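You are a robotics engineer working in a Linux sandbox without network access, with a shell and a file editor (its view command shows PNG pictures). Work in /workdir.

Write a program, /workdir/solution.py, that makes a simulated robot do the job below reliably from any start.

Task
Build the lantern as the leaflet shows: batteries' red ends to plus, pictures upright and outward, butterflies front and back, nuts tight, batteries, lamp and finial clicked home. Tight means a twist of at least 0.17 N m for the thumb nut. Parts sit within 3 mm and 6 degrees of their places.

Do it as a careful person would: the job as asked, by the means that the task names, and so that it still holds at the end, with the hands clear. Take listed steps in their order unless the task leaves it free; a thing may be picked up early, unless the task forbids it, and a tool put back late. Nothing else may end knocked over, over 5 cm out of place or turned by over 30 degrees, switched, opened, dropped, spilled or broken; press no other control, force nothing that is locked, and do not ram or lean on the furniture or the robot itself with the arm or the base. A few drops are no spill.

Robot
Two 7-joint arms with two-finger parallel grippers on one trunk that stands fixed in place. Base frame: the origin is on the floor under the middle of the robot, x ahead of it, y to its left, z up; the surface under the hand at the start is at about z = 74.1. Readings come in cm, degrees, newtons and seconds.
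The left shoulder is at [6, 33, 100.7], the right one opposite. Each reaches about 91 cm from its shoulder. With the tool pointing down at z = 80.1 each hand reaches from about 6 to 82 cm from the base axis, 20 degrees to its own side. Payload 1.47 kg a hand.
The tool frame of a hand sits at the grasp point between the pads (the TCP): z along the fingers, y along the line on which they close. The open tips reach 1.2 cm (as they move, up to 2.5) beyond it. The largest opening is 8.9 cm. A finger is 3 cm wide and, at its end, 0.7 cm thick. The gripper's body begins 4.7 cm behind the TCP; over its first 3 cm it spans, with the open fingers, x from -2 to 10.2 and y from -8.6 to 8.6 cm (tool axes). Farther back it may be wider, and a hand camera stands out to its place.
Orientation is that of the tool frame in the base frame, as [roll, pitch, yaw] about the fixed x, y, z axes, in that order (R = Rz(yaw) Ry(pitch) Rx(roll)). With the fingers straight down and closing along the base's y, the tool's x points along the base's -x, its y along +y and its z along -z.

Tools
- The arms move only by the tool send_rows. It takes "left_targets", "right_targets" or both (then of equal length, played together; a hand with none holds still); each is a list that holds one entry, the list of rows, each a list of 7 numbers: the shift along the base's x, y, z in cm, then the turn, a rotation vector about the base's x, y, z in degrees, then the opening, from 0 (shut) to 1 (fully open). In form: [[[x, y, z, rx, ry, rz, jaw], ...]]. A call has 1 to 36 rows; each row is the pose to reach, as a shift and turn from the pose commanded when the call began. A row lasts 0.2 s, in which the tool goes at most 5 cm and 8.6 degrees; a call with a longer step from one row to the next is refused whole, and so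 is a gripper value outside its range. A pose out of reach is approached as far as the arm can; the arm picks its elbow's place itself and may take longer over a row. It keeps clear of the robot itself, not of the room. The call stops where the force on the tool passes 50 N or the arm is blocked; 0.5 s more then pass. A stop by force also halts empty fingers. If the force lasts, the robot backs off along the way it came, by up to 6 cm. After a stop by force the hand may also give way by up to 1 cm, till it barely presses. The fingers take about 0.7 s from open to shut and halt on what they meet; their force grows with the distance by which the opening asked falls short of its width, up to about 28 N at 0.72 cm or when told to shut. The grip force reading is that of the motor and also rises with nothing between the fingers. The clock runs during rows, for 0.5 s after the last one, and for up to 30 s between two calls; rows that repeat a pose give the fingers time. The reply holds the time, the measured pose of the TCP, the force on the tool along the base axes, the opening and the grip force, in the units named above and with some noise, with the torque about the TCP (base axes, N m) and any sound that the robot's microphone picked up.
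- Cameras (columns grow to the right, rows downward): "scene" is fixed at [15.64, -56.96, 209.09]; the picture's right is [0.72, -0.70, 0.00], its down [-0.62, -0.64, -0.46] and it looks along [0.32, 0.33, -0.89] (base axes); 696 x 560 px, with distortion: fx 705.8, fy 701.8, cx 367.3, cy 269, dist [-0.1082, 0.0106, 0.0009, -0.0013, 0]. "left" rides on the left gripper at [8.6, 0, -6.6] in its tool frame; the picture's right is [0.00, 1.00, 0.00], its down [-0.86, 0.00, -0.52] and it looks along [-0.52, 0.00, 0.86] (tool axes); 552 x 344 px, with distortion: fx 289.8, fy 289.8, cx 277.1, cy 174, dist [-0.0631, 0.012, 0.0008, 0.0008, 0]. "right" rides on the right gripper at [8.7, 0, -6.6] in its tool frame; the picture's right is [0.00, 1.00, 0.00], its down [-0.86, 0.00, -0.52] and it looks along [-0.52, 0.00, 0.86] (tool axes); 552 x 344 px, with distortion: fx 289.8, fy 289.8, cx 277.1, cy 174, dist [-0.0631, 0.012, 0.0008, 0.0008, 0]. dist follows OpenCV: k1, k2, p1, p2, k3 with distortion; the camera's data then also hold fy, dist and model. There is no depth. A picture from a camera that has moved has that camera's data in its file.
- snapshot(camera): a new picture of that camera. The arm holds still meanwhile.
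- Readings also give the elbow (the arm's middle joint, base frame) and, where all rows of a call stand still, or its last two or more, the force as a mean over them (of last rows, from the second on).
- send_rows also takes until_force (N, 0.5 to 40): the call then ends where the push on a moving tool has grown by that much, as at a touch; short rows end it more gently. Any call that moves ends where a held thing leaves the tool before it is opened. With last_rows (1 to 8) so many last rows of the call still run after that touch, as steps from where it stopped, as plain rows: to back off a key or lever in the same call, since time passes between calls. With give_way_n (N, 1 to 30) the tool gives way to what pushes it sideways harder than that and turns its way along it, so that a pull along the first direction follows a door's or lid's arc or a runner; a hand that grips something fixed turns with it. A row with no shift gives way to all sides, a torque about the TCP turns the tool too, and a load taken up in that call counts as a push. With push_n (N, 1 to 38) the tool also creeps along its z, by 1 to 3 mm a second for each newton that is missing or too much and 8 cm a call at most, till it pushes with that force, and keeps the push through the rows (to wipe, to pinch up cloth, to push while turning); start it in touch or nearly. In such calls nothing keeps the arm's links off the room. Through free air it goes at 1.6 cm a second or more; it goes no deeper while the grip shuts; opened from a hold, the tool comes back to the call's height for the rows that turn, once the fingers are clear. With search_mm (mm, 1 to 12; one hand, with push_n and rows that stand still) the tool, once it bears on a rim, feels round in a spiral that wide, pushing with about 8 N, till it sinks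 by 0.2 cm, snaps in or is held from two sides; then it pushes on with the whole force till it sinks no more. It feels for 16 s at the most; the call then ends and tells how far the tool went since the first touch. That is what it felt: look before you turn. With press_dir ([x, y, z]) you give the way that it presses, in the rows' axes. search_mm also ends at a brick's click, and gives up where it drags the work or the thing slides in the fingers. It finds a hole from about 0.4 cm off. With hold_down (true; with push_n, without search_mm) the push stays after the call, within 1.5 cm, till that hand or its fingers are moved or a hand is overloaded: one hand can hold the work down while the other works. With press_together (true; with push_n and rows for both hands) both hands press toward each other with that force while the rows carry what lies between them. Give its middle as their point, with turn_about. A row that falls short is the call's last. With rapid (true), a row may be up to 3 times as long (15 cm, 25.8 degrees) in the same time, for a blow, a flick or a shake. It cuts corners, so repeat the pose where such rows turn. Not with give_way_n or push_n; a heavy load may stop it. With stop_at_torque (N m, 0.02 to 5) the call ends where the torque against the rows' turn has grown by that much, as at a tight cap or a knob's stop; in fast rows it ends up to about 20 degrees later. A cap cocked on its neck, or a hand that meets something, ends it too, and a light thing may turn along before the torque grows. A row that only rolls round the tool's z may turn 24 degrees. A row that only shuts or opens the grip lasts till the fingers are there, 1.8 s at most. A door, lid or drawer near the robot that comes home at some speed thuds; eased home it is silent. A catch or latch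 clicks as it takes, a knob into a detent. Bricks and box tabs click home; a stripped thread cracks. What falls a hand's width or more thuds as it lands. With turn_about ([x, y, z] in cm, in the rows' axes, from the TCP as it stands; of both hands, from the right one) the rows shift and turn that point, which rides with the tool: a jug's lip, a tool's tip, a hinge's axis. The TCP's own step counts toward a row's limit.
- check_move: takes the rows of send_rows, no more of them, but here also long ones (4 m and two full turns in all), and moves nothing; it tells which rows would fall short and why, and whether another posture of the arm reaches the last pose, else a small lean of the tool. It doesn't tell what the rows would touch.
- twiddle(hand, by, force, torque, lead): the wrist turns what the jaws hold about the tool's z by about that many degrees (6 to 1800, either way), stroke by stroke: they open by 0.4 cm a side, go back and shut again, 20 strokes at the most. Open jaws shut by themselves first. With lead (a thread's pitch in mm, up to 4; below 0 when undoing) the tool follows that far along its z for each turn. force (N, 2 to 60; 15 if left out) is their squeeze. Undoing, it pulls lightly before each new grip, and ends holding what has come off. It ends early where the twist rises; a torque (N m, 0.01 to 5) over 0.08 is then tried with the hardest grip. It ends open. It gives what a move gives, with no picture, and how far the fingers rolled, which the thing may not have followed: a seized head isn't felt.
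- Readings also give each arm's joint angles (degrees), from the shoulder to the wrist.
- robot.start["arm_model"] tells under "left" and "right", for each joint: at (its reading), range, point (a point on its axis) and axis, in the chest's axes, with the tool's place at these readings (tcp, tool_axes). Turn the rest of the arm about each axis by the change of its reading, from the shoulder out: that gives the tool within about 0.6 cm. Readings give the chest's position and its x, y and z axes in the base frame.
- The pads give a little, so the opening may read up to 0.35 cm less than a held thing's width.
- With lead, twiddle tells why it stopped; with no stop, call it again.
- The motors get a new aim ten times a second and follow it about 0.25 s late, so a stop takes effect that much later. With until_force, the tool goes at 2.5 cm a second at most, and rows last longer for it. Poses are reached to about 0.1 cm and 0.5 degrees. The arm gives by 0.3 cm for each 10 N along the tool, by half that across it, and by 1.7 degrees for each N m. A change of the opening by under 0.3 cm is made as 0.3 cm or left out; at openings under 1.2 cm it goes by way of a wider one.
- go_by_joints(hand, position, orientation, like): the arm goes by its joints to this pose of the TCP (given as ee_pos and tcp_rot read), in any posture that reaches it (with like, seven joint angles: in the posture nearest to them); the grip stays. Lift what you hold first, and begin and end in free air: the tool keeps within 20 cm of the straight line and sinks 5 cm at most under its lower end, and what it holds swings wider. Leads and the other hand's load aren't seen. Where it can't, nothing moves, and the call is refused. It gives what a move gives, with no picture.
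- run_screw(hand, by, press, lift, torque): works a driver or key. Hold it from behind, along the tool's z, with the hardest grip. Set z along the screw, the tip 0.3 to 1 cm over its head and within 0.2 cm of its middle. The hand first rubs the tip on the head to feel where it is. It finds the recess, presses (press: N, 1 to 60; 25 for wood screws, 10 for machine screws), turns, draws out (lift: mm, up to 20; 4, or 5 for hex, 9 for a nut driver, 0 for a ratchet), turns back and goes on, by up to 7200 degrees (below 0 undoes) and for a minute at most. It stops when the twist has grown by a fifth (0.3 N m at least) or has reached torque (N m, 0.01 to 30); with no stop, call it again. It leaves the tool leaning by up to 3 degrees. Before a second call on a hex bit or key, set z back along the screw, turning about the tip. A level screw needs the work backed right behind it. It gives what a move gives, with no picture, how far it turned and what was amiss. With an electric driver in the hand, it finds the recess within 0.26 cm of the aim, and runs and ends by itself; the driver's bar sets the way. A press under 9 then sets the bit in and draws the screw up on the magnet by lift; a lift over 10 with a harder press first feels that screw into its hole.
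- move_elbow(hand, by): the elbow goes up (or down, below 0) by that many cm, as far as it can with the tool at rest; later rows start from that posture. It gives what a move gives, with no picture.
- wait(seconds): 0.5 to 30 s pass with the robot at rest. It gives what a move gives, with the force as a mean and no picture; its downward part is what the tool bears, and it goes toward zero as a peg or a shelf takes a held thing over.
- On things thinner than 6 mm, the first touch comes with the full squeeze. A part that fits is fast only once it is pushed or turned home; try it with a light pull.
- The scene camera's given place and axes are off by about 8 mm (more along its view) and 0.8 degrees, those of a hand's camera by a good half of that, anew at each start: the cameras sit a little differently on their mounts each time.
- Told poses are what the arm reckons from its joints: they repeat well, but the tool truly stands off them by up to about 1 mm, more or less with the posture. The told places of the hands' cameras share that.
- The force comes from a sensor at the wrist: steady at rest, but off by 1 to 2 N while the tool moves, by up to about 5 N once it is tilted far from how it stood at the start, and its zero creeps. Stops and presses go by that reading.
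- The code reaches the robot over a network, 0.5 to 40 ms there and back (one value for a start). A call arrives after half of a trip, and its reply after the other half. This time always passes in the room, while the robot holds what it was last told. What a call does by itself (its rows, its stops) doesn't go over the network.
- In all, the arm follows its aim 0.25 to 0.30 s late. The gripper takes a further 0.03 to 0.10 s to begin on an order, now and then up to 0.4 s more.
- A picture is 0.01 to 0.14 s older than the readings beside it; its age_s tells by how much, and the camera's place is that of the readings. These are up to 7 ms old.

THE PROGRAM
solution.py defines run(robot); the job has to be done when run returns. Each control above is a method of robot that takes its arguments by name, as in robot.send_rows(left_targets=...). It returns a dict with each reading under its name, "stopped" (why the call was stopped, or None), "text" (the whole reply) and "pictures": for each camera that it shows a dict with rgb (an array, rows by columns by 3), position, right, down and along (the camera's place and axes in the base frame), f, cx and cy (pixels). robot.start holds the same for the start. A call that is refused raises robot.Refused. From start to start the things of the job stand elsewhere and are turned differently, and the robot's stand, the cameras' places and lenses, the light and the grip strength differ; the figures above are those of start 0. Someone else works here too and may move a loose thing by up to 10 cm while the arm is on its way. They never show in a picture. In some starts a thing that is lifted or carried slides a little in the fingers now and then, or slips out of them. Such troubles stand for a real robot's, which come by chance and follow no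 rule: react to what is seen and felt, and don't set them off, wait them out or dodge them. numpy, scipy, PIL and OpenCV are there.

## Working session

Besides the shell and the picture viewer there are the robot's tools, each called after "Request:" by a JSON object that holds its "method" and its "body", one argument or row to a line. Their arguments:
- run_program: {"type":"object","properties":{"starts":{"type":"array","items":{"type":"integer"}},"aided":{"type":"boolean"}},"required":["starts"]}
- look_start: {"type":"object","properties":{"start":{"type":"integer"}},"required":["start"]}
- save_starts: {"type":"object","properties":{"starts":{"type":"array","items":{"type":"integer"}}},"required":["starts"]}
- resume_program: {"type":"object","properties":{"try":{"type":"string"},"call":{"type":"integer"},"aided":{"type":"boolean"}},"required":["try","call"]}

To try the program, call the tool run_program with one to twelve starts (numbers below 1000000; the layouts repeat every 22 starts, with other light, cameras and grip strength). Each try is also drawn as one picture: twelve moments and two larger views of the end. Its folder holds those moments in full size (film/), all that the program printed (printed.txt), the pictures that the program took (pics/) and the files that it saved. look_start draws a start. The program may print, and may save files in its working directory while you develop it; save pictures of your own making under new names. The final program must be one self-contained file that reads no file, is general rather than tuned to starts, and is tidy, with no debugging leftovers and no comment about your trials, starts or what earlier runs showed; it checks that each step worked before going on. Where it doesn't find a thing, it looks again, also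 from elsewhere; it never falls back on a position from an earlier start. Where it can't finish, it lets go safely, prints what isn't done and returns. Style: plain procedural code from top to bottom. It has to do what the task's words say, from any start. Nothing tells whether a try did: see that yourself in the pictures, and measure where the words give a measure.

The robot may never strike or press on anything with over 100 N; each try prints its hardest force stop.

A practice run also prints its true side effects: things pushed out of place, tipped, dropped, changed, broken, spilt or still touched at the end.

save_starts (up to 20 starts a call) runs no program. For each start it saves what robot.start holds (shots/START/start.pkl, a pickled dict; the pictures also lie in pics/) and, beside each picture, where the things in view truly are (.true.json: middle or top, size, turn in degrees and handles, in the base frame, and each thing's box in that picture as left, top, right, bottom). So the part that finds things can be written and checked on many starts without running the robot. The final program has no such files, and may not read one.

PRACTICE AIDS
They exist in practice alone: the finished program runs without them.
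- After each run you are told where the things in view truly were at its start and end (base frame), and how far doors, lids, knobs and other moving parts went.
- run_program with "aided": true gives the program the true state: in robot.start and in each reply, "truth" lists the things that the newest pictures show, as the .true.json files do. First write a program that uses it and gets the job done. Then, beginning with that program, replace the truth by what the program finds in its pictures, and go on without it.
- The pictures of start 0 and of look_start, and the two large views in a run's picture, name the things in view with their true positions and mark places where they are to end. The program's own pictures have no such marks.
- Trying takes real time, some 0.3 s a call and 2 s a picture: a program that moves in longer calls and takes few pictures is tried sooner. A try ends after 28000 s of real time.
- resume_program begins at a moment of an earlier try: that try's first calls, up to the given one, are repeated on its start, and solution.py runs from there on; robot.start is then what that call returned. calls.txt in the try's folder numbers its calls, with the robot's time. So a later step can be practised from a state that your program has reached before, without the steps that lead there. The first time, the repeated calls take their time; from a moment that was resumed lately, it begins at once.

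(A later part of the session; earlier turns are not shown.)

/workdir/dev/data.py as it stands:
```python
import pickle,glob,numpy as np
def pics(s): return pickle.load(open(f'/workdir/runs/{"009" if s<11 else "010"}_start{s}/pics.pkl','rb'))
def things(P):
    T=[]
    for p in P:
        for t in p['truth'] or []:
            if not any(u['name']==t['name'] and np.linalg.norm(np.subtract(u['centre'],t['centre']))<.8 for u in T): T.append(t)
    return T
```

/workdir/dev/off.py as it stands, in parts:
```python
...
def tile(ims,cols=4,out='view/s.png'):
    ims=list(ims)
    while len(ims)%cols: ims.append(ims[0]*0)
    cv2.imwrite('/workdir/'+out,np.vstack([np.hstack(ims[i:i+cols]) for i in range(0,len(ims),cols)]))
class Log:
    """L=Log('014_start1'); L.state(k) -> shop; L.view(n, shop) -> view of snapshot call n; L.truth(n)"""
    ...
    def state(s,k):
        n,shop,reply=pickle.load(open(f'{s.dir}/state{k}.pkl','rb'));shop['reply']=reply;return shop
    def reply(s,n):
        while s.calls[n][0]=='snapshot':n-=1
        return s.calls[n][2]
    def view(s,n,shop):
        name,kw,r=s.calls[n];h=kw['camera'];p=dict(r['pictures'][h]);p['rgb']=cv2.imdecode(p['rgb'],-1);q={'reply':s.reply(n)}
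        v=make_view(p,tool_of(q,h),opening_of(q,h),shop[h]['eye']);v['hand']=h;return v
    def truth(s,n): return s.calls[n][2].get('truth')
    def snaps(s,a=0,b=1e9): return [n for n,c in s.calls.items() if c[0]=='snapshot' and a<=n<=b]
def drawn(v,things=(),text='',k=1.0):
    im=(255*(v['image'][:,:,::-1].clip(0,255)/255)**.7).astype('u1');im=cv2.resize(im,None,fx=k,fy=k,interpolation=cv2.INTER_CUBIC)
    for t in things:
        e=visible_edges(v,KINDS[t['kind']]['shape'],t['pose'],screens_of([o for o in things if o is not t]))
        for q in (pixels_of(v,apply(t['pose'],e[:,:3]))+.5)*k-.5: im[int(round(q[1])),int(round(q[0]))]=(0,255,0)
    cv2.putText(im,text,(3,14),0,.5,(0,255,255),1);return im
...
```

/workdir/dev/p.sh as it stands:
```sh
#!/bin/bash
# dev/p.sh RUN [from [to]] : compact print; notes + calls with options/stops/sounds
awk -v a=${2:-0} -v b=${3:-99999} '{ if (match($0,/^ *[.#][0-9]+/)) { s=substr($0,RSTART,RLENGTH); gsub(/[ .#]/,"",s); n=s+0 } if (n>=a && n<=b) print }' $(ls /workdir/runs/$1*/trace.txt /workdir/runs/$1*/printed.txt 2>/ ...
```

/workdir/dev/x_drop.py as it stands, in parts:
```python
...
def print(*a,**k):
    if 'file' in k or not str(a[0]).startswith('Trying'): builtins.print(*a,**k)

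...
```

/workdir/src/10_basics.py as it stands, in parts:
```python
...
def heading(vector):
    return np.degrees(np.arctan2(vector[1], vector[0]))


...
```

View /workdir/view/s.png

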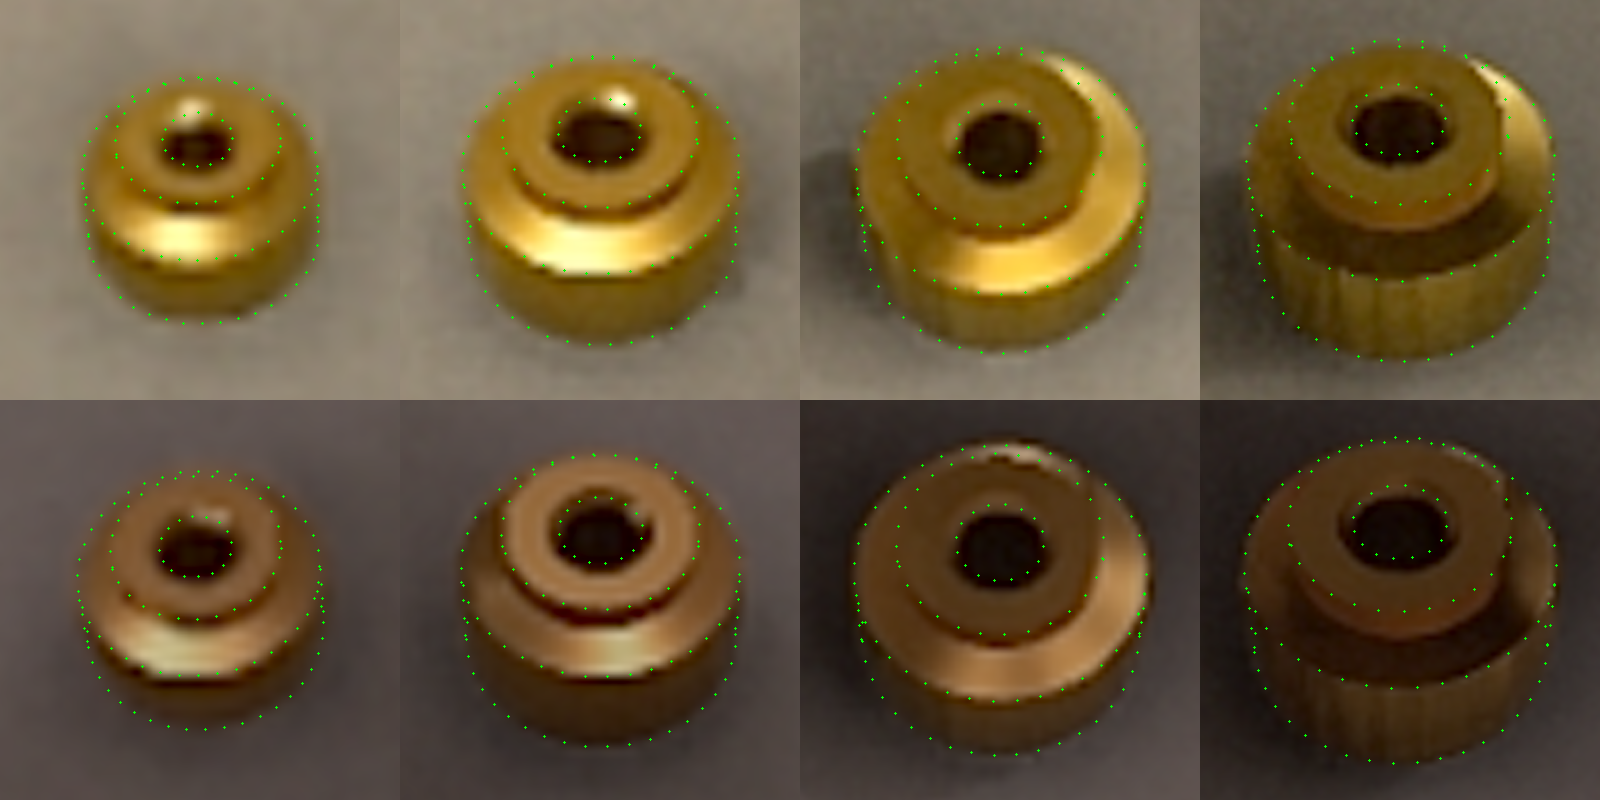

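```bash
cd /workdir; W=170 dev/p.sh 025_start85 | grep -v -E "lantern 0\.[5-9]|load |near " | sed -n '/STEP 12/,$p' | head -90
```

```text
#463 t665 === STEP 12.0 frame cpu 65.05
#463 t665 take frame right 2.72 tilt 0.23 0 3.2 [69.66 -18.41 74.15]
   .483 send r {'until_force': 5} [40.27 -12.39 87.95] F [0.7 -0.9 -0.8] T [0.1 0.09 0.01] o 3.14 STOP
#483 t697 touch frame -0.06
#483 t697 in frame -0.06
#486 t699 seated frame 0.76 [0 0.01 -0.02 -0.07 0.15 -0.04]
#486 t699 === STEP 13.0 nut cpu 65.47
#486 t699 take nut right 3.4 tilt 0.02 0 2.24 [46.93 -27.23 74.18]
#500 t715 lantern 0.48 [-0.13 0.03 -0.06 0 0 -0.09] 582.0
#502 t717 lantern 0.41 [-0.04 -0.02 -0.06 0 0 0.03] 583.0
   .505 send r {'until_force': 5} [44.81 -12.71 89.25] F [0.8 -0.7 -0.6] T [0.13 0.07 0] o 2.28 STOP
#505 t720 touch nut 0.51
#505 t720 in nut 0.51
   .509 twid r {'by': 1800, 'force': 25, 'torque': 0.2, 'lead': 1.0} [44.79 -12.69 89.38] F [0.8 -0.6 -0.8] T [0.1 0.12 0] o 3.46 fingers rolled: 1160.0 strokes: 7
   .511 twid r {'by': 1800, 'force': 25, 'torque': 0.2, 'lead': 1.0} [44.73 -12.73 89.2] F [0.4 -0.8 -0.7] T [0.12 0.06 -0.01] o 3.46 fingers rolled: 900.0 strokes: 6
   .513 twid r {'by': 1800, 'force': 25, 'torque': 0.2, 'lead': 1.0} [44.75 -12.73 89.19] F [0.5 -1.0 -0.5] T [0.14 0.08 -0.01] o 3.43 fingers rolled: 109.0 strokes: 3 st
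   .514 twid r {'by': 20, 'force': 25, 'torque': 0.28, 'lead': 1.0} [44.75 -12.74 89.19] F [0.3 -0.9 -0.6] T [0.13 0.05 0] o 3.43 fingers rolled: 1.0 strokes: 2 stopped: 
#517 t883 seated nut 0.73 [-0.02 0.01 -0.05 -0.29 -0.25 -0.01]
#517 t883 === STEP 14.0 nut cpu 67.7
#517 t883 take nut right 3.4 tilt 0.02 0 2.24 [51.79 -23.95 74.26]
#532 t905 lantern 0.49 [0 -0.1 -0.11 0 0.0 -0.05] 547.0
#534 t906 lantern 0.47 [0 0.01 -0.1 0 0.0 0.05] 497.0
   .537 send r {'until_force': 5} [45.04 -3.46 89.15] F [0.4 -0.9 0] T [0.08 0.08 0] o 2.28 STOP
#537 t910 touch nut 0.39
#537 t910 in nut 0.39
   .541 twid r {'by': 1800, 'force': 25, 'torque': 0.2, 'lead': 1.0} [44.9 -3.33 89.27] F [0.5 -1.1 -0.1] T [0.17 0.08 -0.02] o 3.46 fingers rolled: 1200.0 strokes: 7
   .543 twid r {'by': 1800, 'force': 25, 'torque': 0.2, 'lead': 1.0} [45.08 -3.39 89.03] F [0.4 -1.5 -0.4] T [0.23 0.06 -0.01] o 3.43 fingers rolled: 968.0 strokes: 8 sto
   .544 twid r {'by': 20, 'force': 25, 'torque': 0.28, 'lead': 1.0} [45.12 -3.36 89.03] F [0.2 -1.3 -0.7] T [0.2 0.03 0] o 3.46 fingers rolled: 1.0 strokes: 2 stopped: th
#547 t1066 seated nut 0.84 [-0.04 0.02 -0.07 -0.06 -0.16 -0.01]
#547 t1066 === STEP 15.0 nut cpu 70.01
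#547 t1066 take nut right 3.4 tilt 0.04 0 2.24 [54.62 -18.64 74.18]
   .557 send r  [54.51 -18.56 94.14] F [0.4 -1.5 -0.6] T [0.22 0.05 -0.01] o 0 heard: thud stopped in row 8 (right hand): the held thing left the tool
#557 t1081 TROUBLE the hand was stopped on its way up
#566 t1093 lantern 0.47 [2.17 -3.85 -0.07 0 0.0 -0.16] 994.0
#572 t1108 candidate nut 0 [55.34 -18.85 75.38] 90.01 0.46
#578 t1119 confirm nut [55.34 -18.82 75.39] 90.0 0.56
#578 t1119 take nut right 3.4 tilt 0.07 0 2.24 [64.39 -34.7 74.37]
   .601 send r {'until_force': 5} [35.91 -2.98 89.27] F [0.1 -1.5 -0.7] T [0.21 0.08 0.01] o 2.24 STOP
#601 t1146 touch nut 0.5
#601 t1146 in nut 0.5
   .605 twid r {'by': 1800, 'force': 25, 'torque': 0.2, 'lead': 1.0} [35.9 -2.96 89.36] F [0.4 -1.5 -0.9] T [0.23 0.07 -0.02] o 3.43 fingers rolled: 1110.0 strokes: 7
   .607 twid r {'by': 1800, 'force': 25, 'torque': 0.2, 'lead': 1.0} [35.85 -2.91 89.12] F [0.4 -1.7 -0.8] T [0.26 0.06 -0.02] o 3.43 fingers rolled: 900.0 strokes: 6
   .609 twid r {'by': 1800, 'force': 25, 'torque': 0.2, 'lead': 1.0} [35.86 -2.9 89.08] F [0.3 -1.4 -0.8] T [0.23 0.04 -0.02] o 3.43 fingers rolled: 133.0 strokes: 3 stop
   .610 twid r {'by': 20, 'force': 25, 'torque': 0.28, 'lead': 1.0} [35.89 -2.93 89.08] F [0.2 -1.6 -0.7] T [0.24 0.03 -0.02] o 3.46 fingers rolled: 1.0 strokes: 2 stoppe
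#613 t1309 seated nut 0.72 [-0.04 0.05 -0.12 -0.3 -0.38 0]
#613 t1309 === STEP 16.0 nut cpu 83.5
#613 t1309 drag nut right 0 [55.97 -18.98 78.93] [-2.01 4.86 0]
   .617 send r {'until_force': 3} [56.02 -19.02 78.99] F [0 -1.9 -0.4] T [0.29 0.01 -0.02] o 0 STOP
   .618 send r {'push_n': 4, 'press_dir': [0, 0, -1]} [53.99 -14.09 77.28] F [0.2 -1.9 -0.7] T [0.29 0.04 -0.02] o 0.0
#627 t1369 candidate nut 0 [55.65 -17.47 74.26] 0.02 0.42
#635 t1381 confirm nut [55.29 -17.33 74.57] 31.64 0.52
#635 t1381 take nut right 7.71 tilt 31.64 0 2.24 [55.29 -17.33 74.57]
   .654 send r {'until_force': 5} [35.47 -12.85 89.51] F [-0.9 -2.9 -0.4] T [0.32 0.07 -0.01] o 2.24 STOP
#654 t1401 touch nut 0.46
#654 t1401 in nut 0.46
   .658 twid r {'by': 1800, 'force': 25, 'torque': 0.2, 'lead': 1.0} [35.49 -12.58 90.23] F [0.1 -2.1 -0.5] T [0.34 0 -0.04] o 0 fingers rolled: 270.0 strokes: 2 stopped:
#658 t1425 TROUBLE the nut came off its rod
#667 t1439 lantern 0.17 [2.17 -3.28 0 0 0 -1.06] 1337.0
#679 t1467 confirm nut [34.88 -11.39 86.4] 1.44 0.68
#679 t1467 take nut right 4.49 tilt 1.44 0 2.24 [34.88 -11.39 86.4]
#690 t1482 TROUBLE the lantern was not seen in its place
   .695 send r {'until_force': 6} [34.02 -10.7 90.87] F [0.4 -1.2 -5.1] T [0.31 0.06 0.13] o 2.24 STOP
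#695 t1488 set down 1.66
   .697 send r {'until_force': 6} [34.22 -10.77 91.15] F [-2.3 -2.9 -3.2] T [0.22 0.15 0.1] o 2.24 STOP
#697 t1490 set down 1.94
   .699 send r {'until_force': 6} [33.97 -10.5 91.04] F [-2.5 -3.0 -2.8] T [0.26 0.15 0.1] o 2.24 STOP
#699 t1492 set down 1.83
   .701 send r {'until_force': 6} [33.72 -10.66 90.96] F [-2.7 -3.0 -2.8] T [0.23 0.11 0.11] o 2.24 STOP
#701 t1494 set down 1.75
   .703 send r {'until_force': 6} [33.97 -11.05 91.03] F [-2.7 -3.0 -2.8] T [0.22 0.14 0.11] o 2.24 STOP
#703 t1495 set down 1.83
   .705 send r {'until_force': 6} [34.43 -10.72 91.17] F [-2.7 -3.2 -2.6] T [0.25 0.12 0.11] o 2.24 STOP
#705 t1497 set down 1.96
   .707 send r {'until_force': 6} [34.05 -10.21 90.97] F [-1.0 -2.6 -4.3] T [0.32 0.07 0.13] o 2.24 STOP
#707 t1499 set down 1.76
   .709 send r {'until_force': 6} [33.44 -10.73 91.05] F [-0.5 -2.4 -4.5] T [0.31 0.04 0.12] o 2.24 STOP
#709 t1501 set down 1.84
   .711 send r {'until_force': 6} [33.95 -11.29 91.2] F [-1.9 -2.8 -3.8] T [0.23 0.15 0.1] o 2.24 STOP
#711 t1503 set down 1.99
#720 t1518 lantern 0.17 [2.31 -2.42 -0.02 0 0.0 -13.76] 1239.0
#720 t1518 lantern 0.25 [2.12 -0.6 -0.08 0 0 -20.1] 1239.0
#720 t1518 lantern 0.47 [0.27 -0.71 -0.07 0 0 -22.0] 1239.0
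#720 t1518 lantern 0.47 [-1.9 1.1 -0.06 0 0 -21.97] 1239.0
#720 t1518 take nut right 4.57 tilt 1.39 0 2.24 [34.84 -11.8 86.3]
#723 t1532 TROUBLE the nut was not seen in its place
#736 t1564 candidate nut 1.0 [32.47 -11.0 86.37] 0.65 0.63
#742 t1578 confirm nut [32.45 -10.98 86.39] 1.03 0.69
#742 t1578 take nut right 4.46 tilt 1.03 0 2.24 [32.45 -10.98 86.39]
#753 t1597 TROUBLE the nut was not seen in the fingers
   .758 send r {'until_force': 6} [32.51 -10.79 92.08] F [-0.7 -1.5 -6.5] T [0.32 -0.01 -0.08] o 2.21 STOP
```

```bash
cd /workdir; cat > /tmp/a.py <<'E'
exec(open('/workdir/dev/off.py').read())
ims=[]
L=Log('025_start85');shop=L.state(16)
last=None
for m in L.snaps(480,900):
    tr=[(t['centre'],t['yaw']) for t in (L.truth(m) or []) if 'base' in t['name']]
    if tr and tr!=last: print(m,tr);last=tr
print(shop['lantern'][:3,3],heading(shop['lantern'][:3,0]))
for n in (578,635,640,651,679,690):
    m=max(s for s in L.snaps() if s<=n)
    ims.append(drawn(L.view(m,shop),text=f'{m}'))
tile(ims,3)
print(L.calls[658][2]['text'][-400:])
E
python3 /tmp/a.py | cut -c1-200 | head -50;  PAT=. W=130 dev/p.sh 025_start85 652 690 | head -50
```

```text
480 [([40.2, -7.9, 80.7], 89.0)]
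517 [([40.2, -8.0, 80.7], 89.0)]
547 [([40.2, -7.8, 80.7], 87.0)]
613 [([40.1, -7.7, 80.7], 87.0)]
663 [([39.9, -7.2, 80.7], 85.0)]
690 [([37.9, -10.0, 83.9], 76.0)]
693 [([39.2, -9.0, 82.2], 55.0)]
716 [([38.6, -9.0, 80.7], 63.0)]
753 [([32.6, -14.5, 83.9], -73.0)]
756 [([31.6, -15.6, 82.6], -30.0)]
779 [([30.1, -15.2, 80.7], -34.0)]
817 [([27.3, -16.5, 83.9], -32.0)]
823 [([26.7, -18.4, 80.7], -25.0)]
883 [([26.6, -18.4, 80.7], -25.0)]
[40.24 -7.72 74.19] 87.46677350512526
.1, -2.1, -0.5]
right_mean force: [0.51, -2.32, 0.95]
right_wrist_torque: [0.34, 0.0, -0.04]
right_opening: 0.0
right_grip_force: 22.5
right_joint angles: [15.8, -19.0, 14.3, 147.7, 17.6, 49.4, 6.4]
right_elbow: [1.09, -33.01, 130.1]
chest position: [-0.0, -0.0, 100.7]
chest axes: [[1.0, 0.0, 0.0], [0.0, 1.0, 0.0], [0.0, 0.0, 1.0]]
fingers rolled: 270.0
strokes: 2
stopped: the grip shut on nothing
   .652 send r  [35.55 -12.87 91.46] F [0.1 -2.2 -1.1] T [0.34 0.01 -0.03] o 2.24
   .653 send r {'until_force': 6} [35.47 -12.85 89.51] F [-0.2 -1.6 -3.0] T [0.34 0.01 -0.02] o 2.24
   .654 send r {'until_force': 5} [35.47 -12.85 89.51] F [-0.9 -2.9 -0.4] T [0.32 0.07 -0.01] o 2.24 STOP
#654 t1401 touch nut 0.46
#654 t1401 in nut 0.46
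   .655 send r  [35.57 -12.81 89.51] F [-0.1 -2.2 -0.4] T [0.33 -0.01 -0.04] o 2.77
   .656 send r  [35.52 -12.83 89.87] F [0.1 -2.1 -0.8] T [0.33 0 -0.04] o 2.77
   .657 send r  [35.48 -12.84 89.85] F [-1.4 -2.4 -0.7] T [0.34 0.05 -0.04] o 2.24
   .658 twid r {'by': 1800, 'force': 25, 'torque': 0.2, 'lead': 1.0} [35.49 -12.58 90.23] F [0.1 -2.1 -0.5] T [0.34 0 -0.04] o 0 f
#658 t1425 TROUBLE the nut came off its rod
   .659 send r  [35.49 -12.59 90.23] F [0.1 -2.2 -0.6] T [0.33 0.02 -0.04] o 2.81
   .660 send r  [35.5 -12.67 93.2] F [0.3 -2.1 -0.7] T [0.33 0.03 -0.03] o 2.81
   .661 go_b r  [50.74 -1.67 101.6] F [0.1 -2.2 -0.5] T [0.32 0.03 -0.07] o 2.81
   .662 send r  [50.74 -1.65 101.58] F [0.2 -2.1 -0.6] T [0.31 0.02 -0.05] o 8.84
   .664 go_b r  [34.05 -18.31 101.59] F [-0.1 -1.9 -0.6] T [0.3 -0.02 -0.02] o 8.84
   .666 go_b r  [29.64 -1.69 101.57] F [0.1 -2.4 -0.6] T [0.35 0.01 -0.01] o 8.84
#667 t1439 lantern 0.17 [2.17 -3.28 0 0 0 -1.06] 1337.0
#667 t1439 lantern 0.53 [0.65 -3.79 -0.07 0 0.0 -2.49] 1337.0
#667 t1439 lantern 0.53 [2.56 -1.7 -0.07 0 0.0 -2.54] 1337.0
#667 t1439 lantern 0.54 [0 0 -0.07 0 0.0 -0.01] 1344.0
   .668 go_b r  [30.7 -20.6 96.42] F [0.2 -1.9 -0.7] T [0.29 0.02 -0.01] o 8.84
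   .670 go_b r  [44.07 -7.14 96.36] F [0.2 -2.3 -0.5] T [0.33 0.03 -0.04] o 8.84
   .672 go_b r  [30.64 -3.55 96.34] F [0.2 -1.9 -0.9] T [0.28 0.03 -0.01] o 8.84
   .674 go_b r  [38.84 -11.43 99.07] F [0 -2.2 -0.8] T [0.32 0.01 -0.06] o 8.84
   .676 go_b r  [31.03 -11.46 99.06] F [0.2 -2.1 -0.9] T [0.31 0.03 -0.01] o 8.84
   .678 go_b r  [34.98 -7.54 99.02] F [0.2 -2.2 -0.7] T [0.33 0.02 -0.04] o 8.84
#679 t1467 confirm nut [34.88 -11.39 86.4] 1.44 0.68
#679 t1467 take nut right 4.49 tilt 1.44 0 2.24 [34.88 -11.39 86.4]
   .680 send r  [34.97 -7.54 99.03] F [0.2 -2.3 -0.7] T [0.34 0.04 -0.03] o 3.83
   .681 go_b r  [35.08 -11.53 96.27] F [0.6 -1.8 -0.8] T [0.27 0.09 -0.03] o 3.83
   .683 send r  [34.87 -11.34 91.73] F [0.2 -2.2 -0.7] T [0.34 0.02 -0.03] o 3.83
#684 t1476 near nut 0.68 0.68 [-0.01 0.04 0 0 0 0]
   .685 send r {'until_force': 6} [34.91 -11.38 89.07] F [0.3 -2.2 -0.6] T [0.33 0.04 -0.03] o 3.83
   .686 send r  [34.92 -11.34 89.19] F [0.3 -1.8 -0.7] T [0.38 0.05 -0.04] o 2.24
   .687 send r  [34.91 -11.42 92.17] F [0.4 -1.7 -7.9] T [0.24 0.15 -0.01] o 2.31
   .688 send r  [34.9 -11.43 94.29] F [-0.5 -2.3 -6.5] T [0.27 0.1 -0.01] o 2.28
   .689 go_b r  [35.02 -11.5 94.73] F [0.3 -2.1 -6.9] T [0.3 0 -0.05] o 2.24
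#690 t1482 load nut 0.56 [-0.43 -0.02 0.07 0.05 -14.43 0.1]
#690 t1482 TROUBLE the lantern was not seen in its place
```

View /workdir/view/s.png

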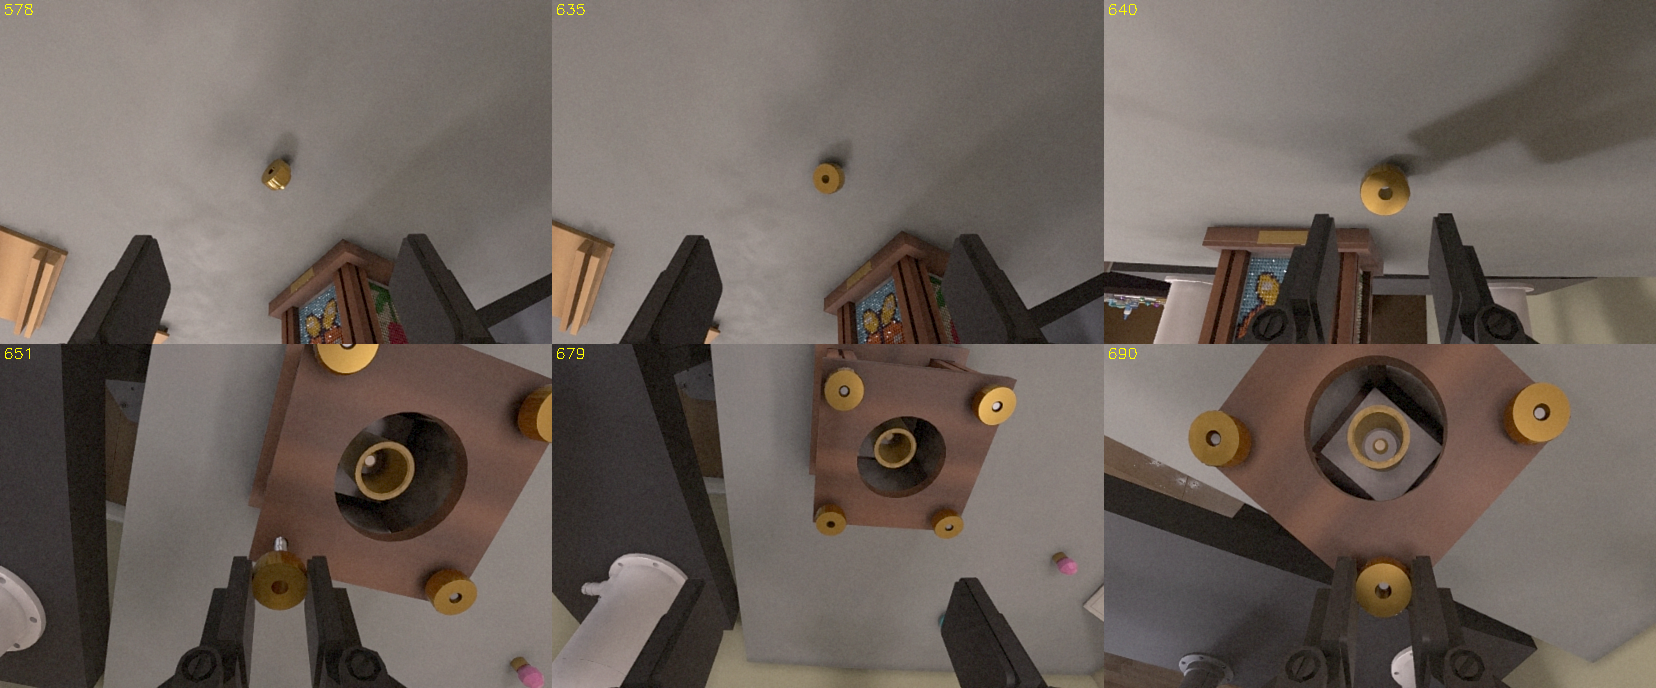

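```bash
cd /workdir
W=170 dev/p.sh 025_start78 | grep -v -E "lantern 0\.[5-9]" | sed -n '/STEP 10/,$p' | head -60; echo; W=150 dev/p.sh 025_start76 | grep -v -E "lantern 0\.[4-9]|load |near " | sed -n '/STEP 8/,$p' | head -70
```

```text
#362 t529 === STEP 10.0 butterfly cpu 53.03
#362 t529 take butterfly right 15.69 tilt 55.05 55.0 7.8 [86.43 -4.23 74.04]
#367 t534 near butterfly 0.76 0.63 [-0.01 0 0 0 0 0.01]
#381 t552 load butterfly 0.84 [-0.17 0.02 -0.26 0.03 6.79 0.41]
#381 t552 lantern 0.44 [0.07 0.08 0.03 0 0 0.08] 1397.0
#383 t554 load butterfly 0.85 [-0.02 0 -0.09 0 0.04 0.06]
   .385 send r {'until_force': 6} [36.77 3.88 92.72] F [-0.2 0.7 0] T [-0.07 0.02 -0.03] o 7.84 STOP
#385 t556 in butterfly 8.39
#387 t557 load butterfly 0.84 [-0.02 0 0.01 -0.01 0 -0.01]
   .389 send r {'until_force': 6} [36.74 3.91 92.72] F [0.1 0.8 1.0] T [-0.06 0.02 -0.06] o 7.84 STOP
#389 t560 in butterfly 8.39
#391 t561 load butterfly 0.84 [0.02 0 0.06 -0.01 0.05 0.03]
   .393 send r {'until_force': 6} [36.83 4.04 92.72] F [-0.3 0.8 0.8] T [-0.06 -0.02 -0.03] o 7.84 STOP
#393 t564 in butterfly 8.46
#395 t565 load butterfly 0.84 [-0.03 0 -0.07 -0.01 -0.11 -0.15]
#397 t569 in butterfly 4.48
#400 t572 lantern 0.49 [0.02 -0.01 0 0 0 -0.16] 1357.0
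#400 t572 seated butterfly 0.19 [0.08 -0.11 -0.01 0.58 0.19 -3.1]
#407 t586 lantern 0.47 [0 -0.01 0.06 0 0 0.15] 1482.0
#407 t586 seated butterfly 0.18 [0.08 -0.13 -0.19 0.43 -1.2 -1.13]
   .412 send l {'push_n': 10, 'press_dir': [0, 0, -1]} [37.41 3.25 83.82] F [0 0.0 0.2] T [-0.01 -0.01 -0.02] o 0.0
#412 t598 pushed 10.0 0.0
#412 t598 pressed butterfly -2.56
#413 t599 TROUBLE the butterfly does not sit in its place
#421 t613 lantern 0.23 [3.97 -1.72 -0.08 0 0 2.51] 1332.0
#421 t613 lantern 0.45 [2.79 -2.89 -0.08 0 0 -0.13] 1332.0
#421 t613 lantern 0.45 [2.77 -0.06 -0.08 0 0 -0.12] 1332.0
#421 t613 lantern 0.45 [0 0.0 -0.08 0 0 0] 1325.0
#427 t632 candidate butterfly 1.0 [35.75 6.43 73.36] 17.11 0.75
#433 t645 confirm butterfly [35.81 6.41 73.34] 16.75 0.65
#433 t645 TROUBLE the butterfly cannot be reached
#439 t684 lantern 0.16 [1.56 -0.74 -0.11 0 0 0.5] 1376.0
#439 t684 lantern 0.16 [0.15 -2.16 -0.11 0 0.0 0.52] 1376.0
#439 t684 lantern 0.24 [4.06 -1.28 0.06 0 0.0 2.88] 1376.0
#445 t702 candidate butterfly 1.0 [35.76 6.44 73.34] 17.01 0.77
#451 t710 confirm butterfly [35.71 6.49 73.43] 17.87 0.67
#451 t710 TROUBLE the butterfly cannot be reached
#457 t749 lantern 0.16 [1.53 -0.74 -0.13 0 0 0.35] 1375.0
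#457 t749 lantern 0.16 [1.49 2.1 -0.13 0 0.0 0.41] 1375.0
#457 t749 lantern 0.18 [4.03 -1.43 0.03 0 0 4.21] 1375.0
#463 t768 candidate butterfly 1.0 [35.73 6.47 73.37] 17.34 0.73
#469 t776 confirm butterfly [35.73 6.5 73.46] 17.78 0.66
#469 t776 TROUBLE the butterfly cannot be reached
#475 t815 lantern 0.22 [3.95 -1.2 0 0 0 3.67] 1374.0
#475 t815 lantern 0.45 [2.87 -2.76 -0.1 0 0 0.14] 1374.0
#475 t815 lantern 0.45 [2.84 0.06 -0.1 0 0 0.13] 1374.0
#475 t815 lantern 0.45 [1.44 -1.37 -0.1 0 0 0.13] 1374.0
#475 t815 lantern 0.45 [-1.41 1.43 -0.1 0 0 0.13] 1374.0
#475 t815 lantern 0.45 [0 0 -0.1 0 0 0] 1379.0
#481 t833 candidate butterfly 1.0 [35.76 6.45 73.38] 17.21 0.73
#487 t842 confirm butterfly [35.71 6.46 73.43] 17.66 0.67
#487 t842 TROUBLE the butterfly cannot be reached
#493 t883 lantern 0.19 [3.82 -1.25 0 0 0.0 4.6] 1374.0
#493 t883 lantern 0.47 [2.79 -2.84 -0.09 0 0 -0.07] 1374.0
#493 t883 lantern 0.47 [1.37 -1.44 -0.09 0 0 -0.08] 1374.0
#493 t883 lantern 0.47 [-1.48 1.36 -0.09 0 0 -0.08] 1374.0
#493 t883 lantern 0.47 [0 0 -0.09 0 0 -0.02] 1353.0
#499 t902 candidate butterfly 1.0 [35.74 6.45 73.35] 17.3 0.75
#505 t910 confirm butterfly [35.71 6.48 73.4] 17.83 0.67
#505 t910 TROUBLE the butterfly cannot be reached

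#392 t612 === STEP 8.0 butterfly cpu 74.5
#392 t612 take butterfly left 7.07 tilt 10.01 10.0 7.8 [74.96 15.9 75.22]
#416 t644 in butterfly 4.09
#419 t647 seated butterfly 0.97 [-0.01 0 0.0 0.04 0.1 0.09]
#419 t647 === STEP 9.0 tulip cpu 75.11
#419 t647 take tulip left 5.4 tilt 0.21 0 7.8 [70.71 25.54 75.22]
   .434 go_b l  [50.59 7.16 100.82] F [0.6 0 0.1] T [0.01 0.08 -0.01] o 0.52 heard: thud stopped (left hand): the held thing left the tool
#434 t666 TROUBLE the hand was stopped on its way across
#443 t680 lantern 0.18 [2.1 -3.4 0.04 0 0.0 -1.22] 1485.0
#449 t698 candidate tulip 1.0 [49.89 6.59 74.65] 15.1 0.54
#455 t713 confirm tulip [49.91 6.57 74.61] 15.22 0.59
#455 t713 take tulip left 6.73 tilt 5.22 10.0 7.8 [49.91 6.57 74.61]
#471 t735 in tulip 3.43
#474 t738 seated tulip 0.52 [0.07 0.05 0.19 -0.44 0.71 -0.37]
#474 t738 === STEP 10.0 butterfly cpu 90.36
#474 t738 take butterfly left 7.27 tilt 9.83 10.0 7.8 [76.71 28.21 75.22]
   .484 go_b l  [73.46 22.1 100.65] F [0.1 -0.6 0.1] T [0.08 0.01 0.01] o 6.71 heard: thud stopped (left hand): the held thing left the tool
#484 t754 TROUBLE the hand was stopped on its way across
#487 t758 TROUBLE the butterfly slipped out
#496 t775 lantern 0.19 [2.05 -3.12 -0.03 0 0.0 0.19] 1477.0
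#500 t790 candidate panel's back 1.0 [85.38 14.61 88.36] 93.18 0.5
#502 t798 confirm panel's back [86.9 15.65 89.43] 102.89 0.29
#502 t798 candidate butterfly 1.0 [56.03 47.4 85.95] 87.18 0.43
#506 t805 confirm butterfly [58.61 47.19 85.57] 88.34 0.0
#532 t830 candidate butterfly 1.0 [78.9 6.87 75.19] 79.85 0.82
#534 t840 confirm butterfly [79.18 6.93 74.87] 80.23 1.02
#534 t840 drag butterfly right 35.0 [79.32 1.95 79.0] [-9.65 4.0 0]
   .538 send r {'until_force': 3} [79.3 1.97 78.85] F [0.6 0.7 0] T [-0.03 0.04 -0.02] o 0 STOP
   .539 send r {'push_n': 4, 'press_dir': [0, 0, -1]} [69.82 5.9 77.83] F [1.8 0.1 3.7] T [-0.03 -0.06 -0.04] o 0.0
#543 t891 candidate butterfly 0 [69.98 10.78 74.75] 90.02 0.93
#551 t911 confirm butterfly [70.03 10.73 74.71] 89.85 0.84
#551 t911 take butterfly right 17.72 tilt 54.85 35.0 7.8 [70.03 10.73 74.71]
#560 t925 TROUBLE the fingers missed the butterfly
#569 t940 lantern 0.2 [2.07 -3.37 0.02 0 0 0.22] 1515.0
#576 t965 candidate butterfly 0 [71.07 12.28 74.74] 89.95 0.92
#582 t979 confirm butterfly [71.07 12.29 74.76] 90.05 0.9
#582 t979 take butterfly left 24.73 tilt 19.96 20.0 7.8 [71.07 12.29 74.76]
   .589 send l {'until_force': 3} [74.07 5.03 76.33] F [0.2 -0.4 0.9] T [0.08 0.09 0] o 8.89 STOP
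   .604 send l {'until_force': 5} [41.99 21.87 76.7] F [0.3 -0.5 0.2] T [0.03 0.04 0.01] o 7.85 STOP
#604 t1015 set down 0.14
#606 t1017 take butterfly left 14.65 tilt 45.0 45.0 7.8 [42.0 14.0 74.74]
   .615 send l {'until_force': 3} [42.02 22.2 76.55] F [1.1 -0.1 0.2] T [0 0.12 -0.08] o 8.89 STOP
#617 t1033 TROUBLE no free way was found
   .624 send l {'until_force': 5} [42.01 22.49 76.86] F [0.8 0.2 0.3] T [0.01 0.12 -0.08] o 7.85 STOP
#624 t1041 set down 0.01
#633 t1057 lantern 0.19 [1.99 -3.18 0.03 0 0 -0.25] 1481.0
#633 t1057 take butterfly left 14.62 tilt 44.77 45.0 7.8 [41.95 13.9 74.85]
   .640 send l {'until_force': 3} [42.07 22.16 76.56] F [0.9 -0.2 0.1] T [-0.03 0.09 -0.05] o 8.89 STOP
#642 t1078 TROUBLE no free way was found
   .649 send l {'until_force': 5} [42.07 22.29 76.86] F [0.3 -0.1 0.3] T [-0.01 0.06 -0.05] o 7.85 STOP
#649 t1086 set down -0.04
#658 t1101 lantern 0.18 [4.08 -2.7 -0.03 0 0 0.67] 1480.0
#658 t1101 lantern 0.19 [2.04 -3.18 -0.02 0 0 -0.15] 1480.0
#658 t1101 take butterfly left 14.6 tilt 44.59 45.0 7.8 [41.9 13.9 74.82]
   .665 send l {'until_force': 3} [42.13 22.08 76.54] F [1.2 -0.2 0.4] T [0 0.05 -0.06] o 8.89 STOP
#667 t1123 TROUBLE no free way was found
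   .674 send l {'until_force': 5} [42.01 22.28 76.87] F [0.3 0.1 0] T [-0.03 0.06 -0.02] o 7.85 STOP
#674 t1131 set down -0.02
#683 t1147 lantern 0.19 [2.03 -3.15 -0.04 0 0 0.08] 1478.0
#683 t1147 take butterfly left 14.58 tilt 44.43 45.0 7.8 [41.89 13.82 74.82]
#691 t1166 TROUBLE no free way was found
   .698 send l {'until_force': 5} [42.04 22.23 76.88] F [0.4 -0.6 -0.5] T [-0.04 0.07 -0.04] o 7.85 STOP
#698 t1175 set down -0.03
#707 t1190 lantern 0.18 [2.07 -3.21 -0.02 0 0 -0.33] 1480.0
#707 t1190 take butterfly left 14.58 tilt 44.3 45.0 7.8 [41.87 13.88 74.81]
   .714 send l  [42.36 22.24 77.62] F [1.6 0.1 3.9] T [-0.09 0.29 -0.03] o 4.21 stopped in row 1 (left hand): the held thing left the tool
#715 t1211 TROUBLE the fingers missed the butterfly
#723 t1226 lantern 0.19 [2.04 -3.11 -0.02 0 0 0.21] 1478.0
#729 t1245 candidate butterfly 0 [40.81 12.88 74.73] 89.85 0.94
#735 t1259 confirm butterfly [40.81 12.88 74.75] 90.12 0.84
```

```bash
cd /workdir; cat > /tmp/a.py <<'E'
exec(open('/workdir/dev/off.py').read())
ims=[]
L=Log('025_start78');shop=L.state(10)
for m in L.snaps(362,407):
    print(m,[(t['centre'],t['yaw'],t['tilt']) for t in (L.truth(m) or []) if 'butterfly' in t['name']], L.reply(m)['right_tcp_rot'])
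for n in (365,367,381,383,395,403):
    m=max(s for s in L.snaps() if s<=n)
    ims.append(drawn(L.view(m,shop),text=f'{m}'))
tile(ims,3)
E
python3 /tmp/a.py | cut -c1-200 | head -50; cat src/30_vision.py | sed -n '60,161p'
```

```text
362 [([43.8, -3.5, 79.5], 44.0, 0), ([86.1, -4.1, 78.3], -100.0, 2)] [179.8, 27.5, 44.0]
365 [([43.8, -3.5, 79.5], 44.0, 0), ([86.1, -4.1, 78.3], -100.0, 2)] [-179.9, -54.9, -15.7]
367 [([43.8, -3.5, 79.5], 44.0, 0), ([86.1, -4.1, 78.3], -100.0, 2)] [-179.7, -57.4, -10.0]
381 [([43.8, -3.5, 79.5], 44.0, 0), ([37.3, 3.1, 92.4], -135.0, 0)] [180.0, -55.3, -45.5]
383 [([43.8, -3.5, 79.5], 44.0, 0), ([36.9, 3.6, 89.8], -135.0, 8)] [179.9, -47.8, -45.4]
387 [([43.8, -3.5, 79.5], 44.0, 0), ([37.1, 3.6, 89.9], -136.0, 7)] [-179.9, -48.5, -46.1]
391 [([43.8, -3.5, 79.5], 44.0, 0), ([37.0, 3.6, 89.8], -136.0, 8)] [179.8, -47.8, -45.9]
395 [([43.8, -3.5, 79.5], 44.0, 0), ([37.1, 3.7, 89.7], -135.0, 7)] [-179.9, -48.5, -45.6]
400 [([43.8, -3.5, 79.5], 44.0, 0), ([36.8, 5.5, 77.6], -130.0, 15)] [179.5, -48.0, -45.4]
403 [([43.8, -3.5, 79.5], 44.0, 0), ([36.8, 5.5, 77.6], -130.0, 15)] [179.9, 4.9, 60.0]
405 [([43.8, -3.5, 79.5], 44.0, 0), ([36.8, 5.5, 77.6], -130.0, 15)] [-179.9, 5.1, -90.1]
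407 [([43.8, -3.5, 79.5], 44.0, 0), ([36.8, 5.5, 77.6], -130.0, 15)] [179.9, 5.1, 180.0]
    edges = edges[~hidden_by(shape, pose, apply(pose, edges[:, :3]), eye, -0.03)]
    return edges[in_sight(view, apply(pose, edges[:, :3]), screens)]


# ---------------------------------------------------------------- fitting edges to pictures
# A sight is a (view, edges) pair. The fits seek the unknowns for which place(unknowns), a list with each sight's
# pose in its camera's frame, lays the edges on those in the pictures; spread tells how far each unknown may be off.

def linearised(sights, place, unknowns):
    """For each sight: the edges' pixels, their normals in the picture, and how the pixels move with the unknowns."""
    poses = [place(unknowns + nudge) for nudge in np.r_[[0 * unknowns], 1e-3 * np.eye(len(unknowns))]]
    result = []
    for index, (view, edges) in enumerate(sights):
        pixels = project(view, np.array([apply(pose[index], edges[:, :3]) for pose in poses]))
        tangents = unit(project(view, apply(poses[0][index], edges[:, :3] + 0.01 * edges[:, 3:])) - pixels[0])
        result.append((view, pixels[0], tangents[:, ::-1] * [1, -1], (pixels[1:] - pixels[0]) / 1e-3))
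    return result


def agreement(view, pixels, normals):
    """How clearly the picture has an edge with the given normal at each pixel, from about 0 to 1."""
    columns, rows = np.moveaxis(np.rint(pixels).astype(int), -1, 0)
    ridges = view["ridges"].take(rows * view["ridges"].shape[1] + columns, mode="clip")
    return np.clip((ridges * (normals @ [1, -1j]) ** 2).real, -0.4, 0.8) / 0.8


def rough_fit(sights, place, spread):
    """Tries many guesses and then more round the best ones."""
    random = np.random.default_rng(0)
    guesses = np.zeros((1, len(spread)))
    lines = linearised(sights, place, guesses[0])
    stride = sum(len(edges) for _, edges in sights) // 300 + 1
    for count, width in ((1200, 1.0), (40, 0.25), (25, 0.08)):
        near = guesses + random.normal(size=(count, *guesses.shape)) * spread * width
        guesses = np.r_[guesses, near.reshape(-1, len(spread))]
        scores = [agreement(view, pixels[::stride] + np.tensordot(guesses, moves[:, ::stride], 1), normals[::stride])
                  for view, pixels, normals, moves in lines]
        score = np.concatenate(scores, axis=1).mean(axis=1) - 0.004 * length(guesses / spread) ** 2
        guesses = guesses[np.argsort(-score)[:16]]
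    return guesses[0]


def nearest_edges(view, pixels, normals, reach):
    """Along each normal: the offset to the clearest edge within about reach pixels, and its clearness from 0 to 1."""
    offsets = np.arange(-reach - 1, reach + 1.01, 0.25)
    across = pixels[:, None] + normals[:, None] * offsets[:, None]
    tangents = normals[:, None, ::-1] * [1, -1]
    profile = sum(sample(view["image"], across + k * tangents, cv2.INTER_CUBIC) for k in (-1, 0, 1)) / 3
    steep = length(profile[:, 6:] - profile[:, :-6])
    before, here, after, offsets = steep[:, :-2], steep[:, 1:-1], steep[:, 2:], offsets[4:-4]
    peaks = np.where((here > before) & (here >= after), here, 0)
    best = np.arange(len(pixels)), np.argmax(peaks * np.exp(-1.4 * (offsets / reach) ** 2), axis=1)
    between = 0.125 * (before[best] - after[best]) / np.minimum(before[best] - 2 * here[best] + after[best], -1e-6)
    return offsets[best[1]] + np.clip(between, -0.125, 0.125), peaks[best] ** 2 / (peaks[best] ** 2 + 100)


def fit(sights, place, spread, rough=True):
    """The best unknowns, and how well the pictures then bear the edges out, from 0 to 1."""
    spread = np.maximum(spread, 1e-4)
    unknowns = rough_fit(sights, place, spread) if rough else np.zeros(len(spread))
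    for reach in (3, 2, 1.5) if rough else (6, 4, 3, 2, 1.5):
        lines = linearised(sights, place, unknowns)
        offsets, clearness = np.concatenate([nearest_edges(*entry[:3], reach) for entry in lines], axis=1)
        slopes = np.concatenate([np.sum(moves * normals, axis=2) for _, _, normals, moves in lines], axis=1)
        change = np.zeros(len(spread))
        for scale in np.linspace(reach, max(reach / 3, 0.7), 5):
            weights = clearness / (1 + ((offsets - change @ slopes) / scale) ** 2) ** 2
            change = np.linalg.solve(slopes * weights @ slopes.T + np.diag(spread ** -2),
                                     slopes * weights @ offsets - unknowns / spread ** 2)
        unknowns = unknowns + change
    shown = np.concatenate([agreement(*entry[:3]) for entry in lines])
    return unknowns, np.mean(np.minimum(shown, shown * np.exp(-0.7 * (offsets - change @ slopes) ** 2)))


def fit_pose(views, shape, pose, spread, screens=(), pivot=None):
    """A shape's pose and its support. The spread is for shifts and turns in the pivot's axes (else the base's)."""
    sights = [(view, visible_edges(view, shape, pose, list(screens))) for view in views]
    sights = sorted([sight for sight in sights if len(sight[1]) >= 12], key=lambda sight: -len(sight[1]))[:5]
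    if not sights:
        return pose, 0.0
    pivot = shift(*pose[:3, 3]) if pivot is None else pivot
    before, after = [inverse(camera_of(view)) @ pivot for view, _ in sights], inverse(pivot) @ pose
    step, support = fit(sights, lambda step: before @ from_step(step) @ after, spread)
    return pivot @ from_step(step) @ after, support


def calibrate(views, base=None):
    """Corrects the mount of one hand's camera by its fingers and, where its pose is given, by the lantern's base."""
    mount = views[0]["mount"]
    sights = [(view, np.concatenate(view["fingers"]["edges"])) for view in views]
    tools = [inverse(camera_of(view)) @ view["tool"] for view in views]
    if base is None:
        mount[:] = mount @ shift(*fit(sights, lambda step: shift(*-step) @ tools, [0.35, 0.35, 0.5])[0])
        return None
    base = shift(*base[:3, 3]) @ turn(Z, heading(base[:3, 0]))
    seen = [(view, visible_edges(view, KINDS["base"]["shape"], base, [])) for view in views]
    seen = [sight for sight in seen if len(sight[1]) > 100]
    bases = [inverse(camera_of(view)) @ base for view, _ in seen]
    step, _ = fit(sights + seen, lambda step: inverse(from_step(step[:6])) @ (tools + [b @ from_step(step[6:]) for b in bases]),
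                  [0.3, 0.3, 0.3, 0.5, 0.5, 0.5, 0.4, 0.4, 0.4, 0, 0, 1], rough=False)
    mount[:] = mount @ from_step(step[:6])
    return base @ from_step(step[6:])
```

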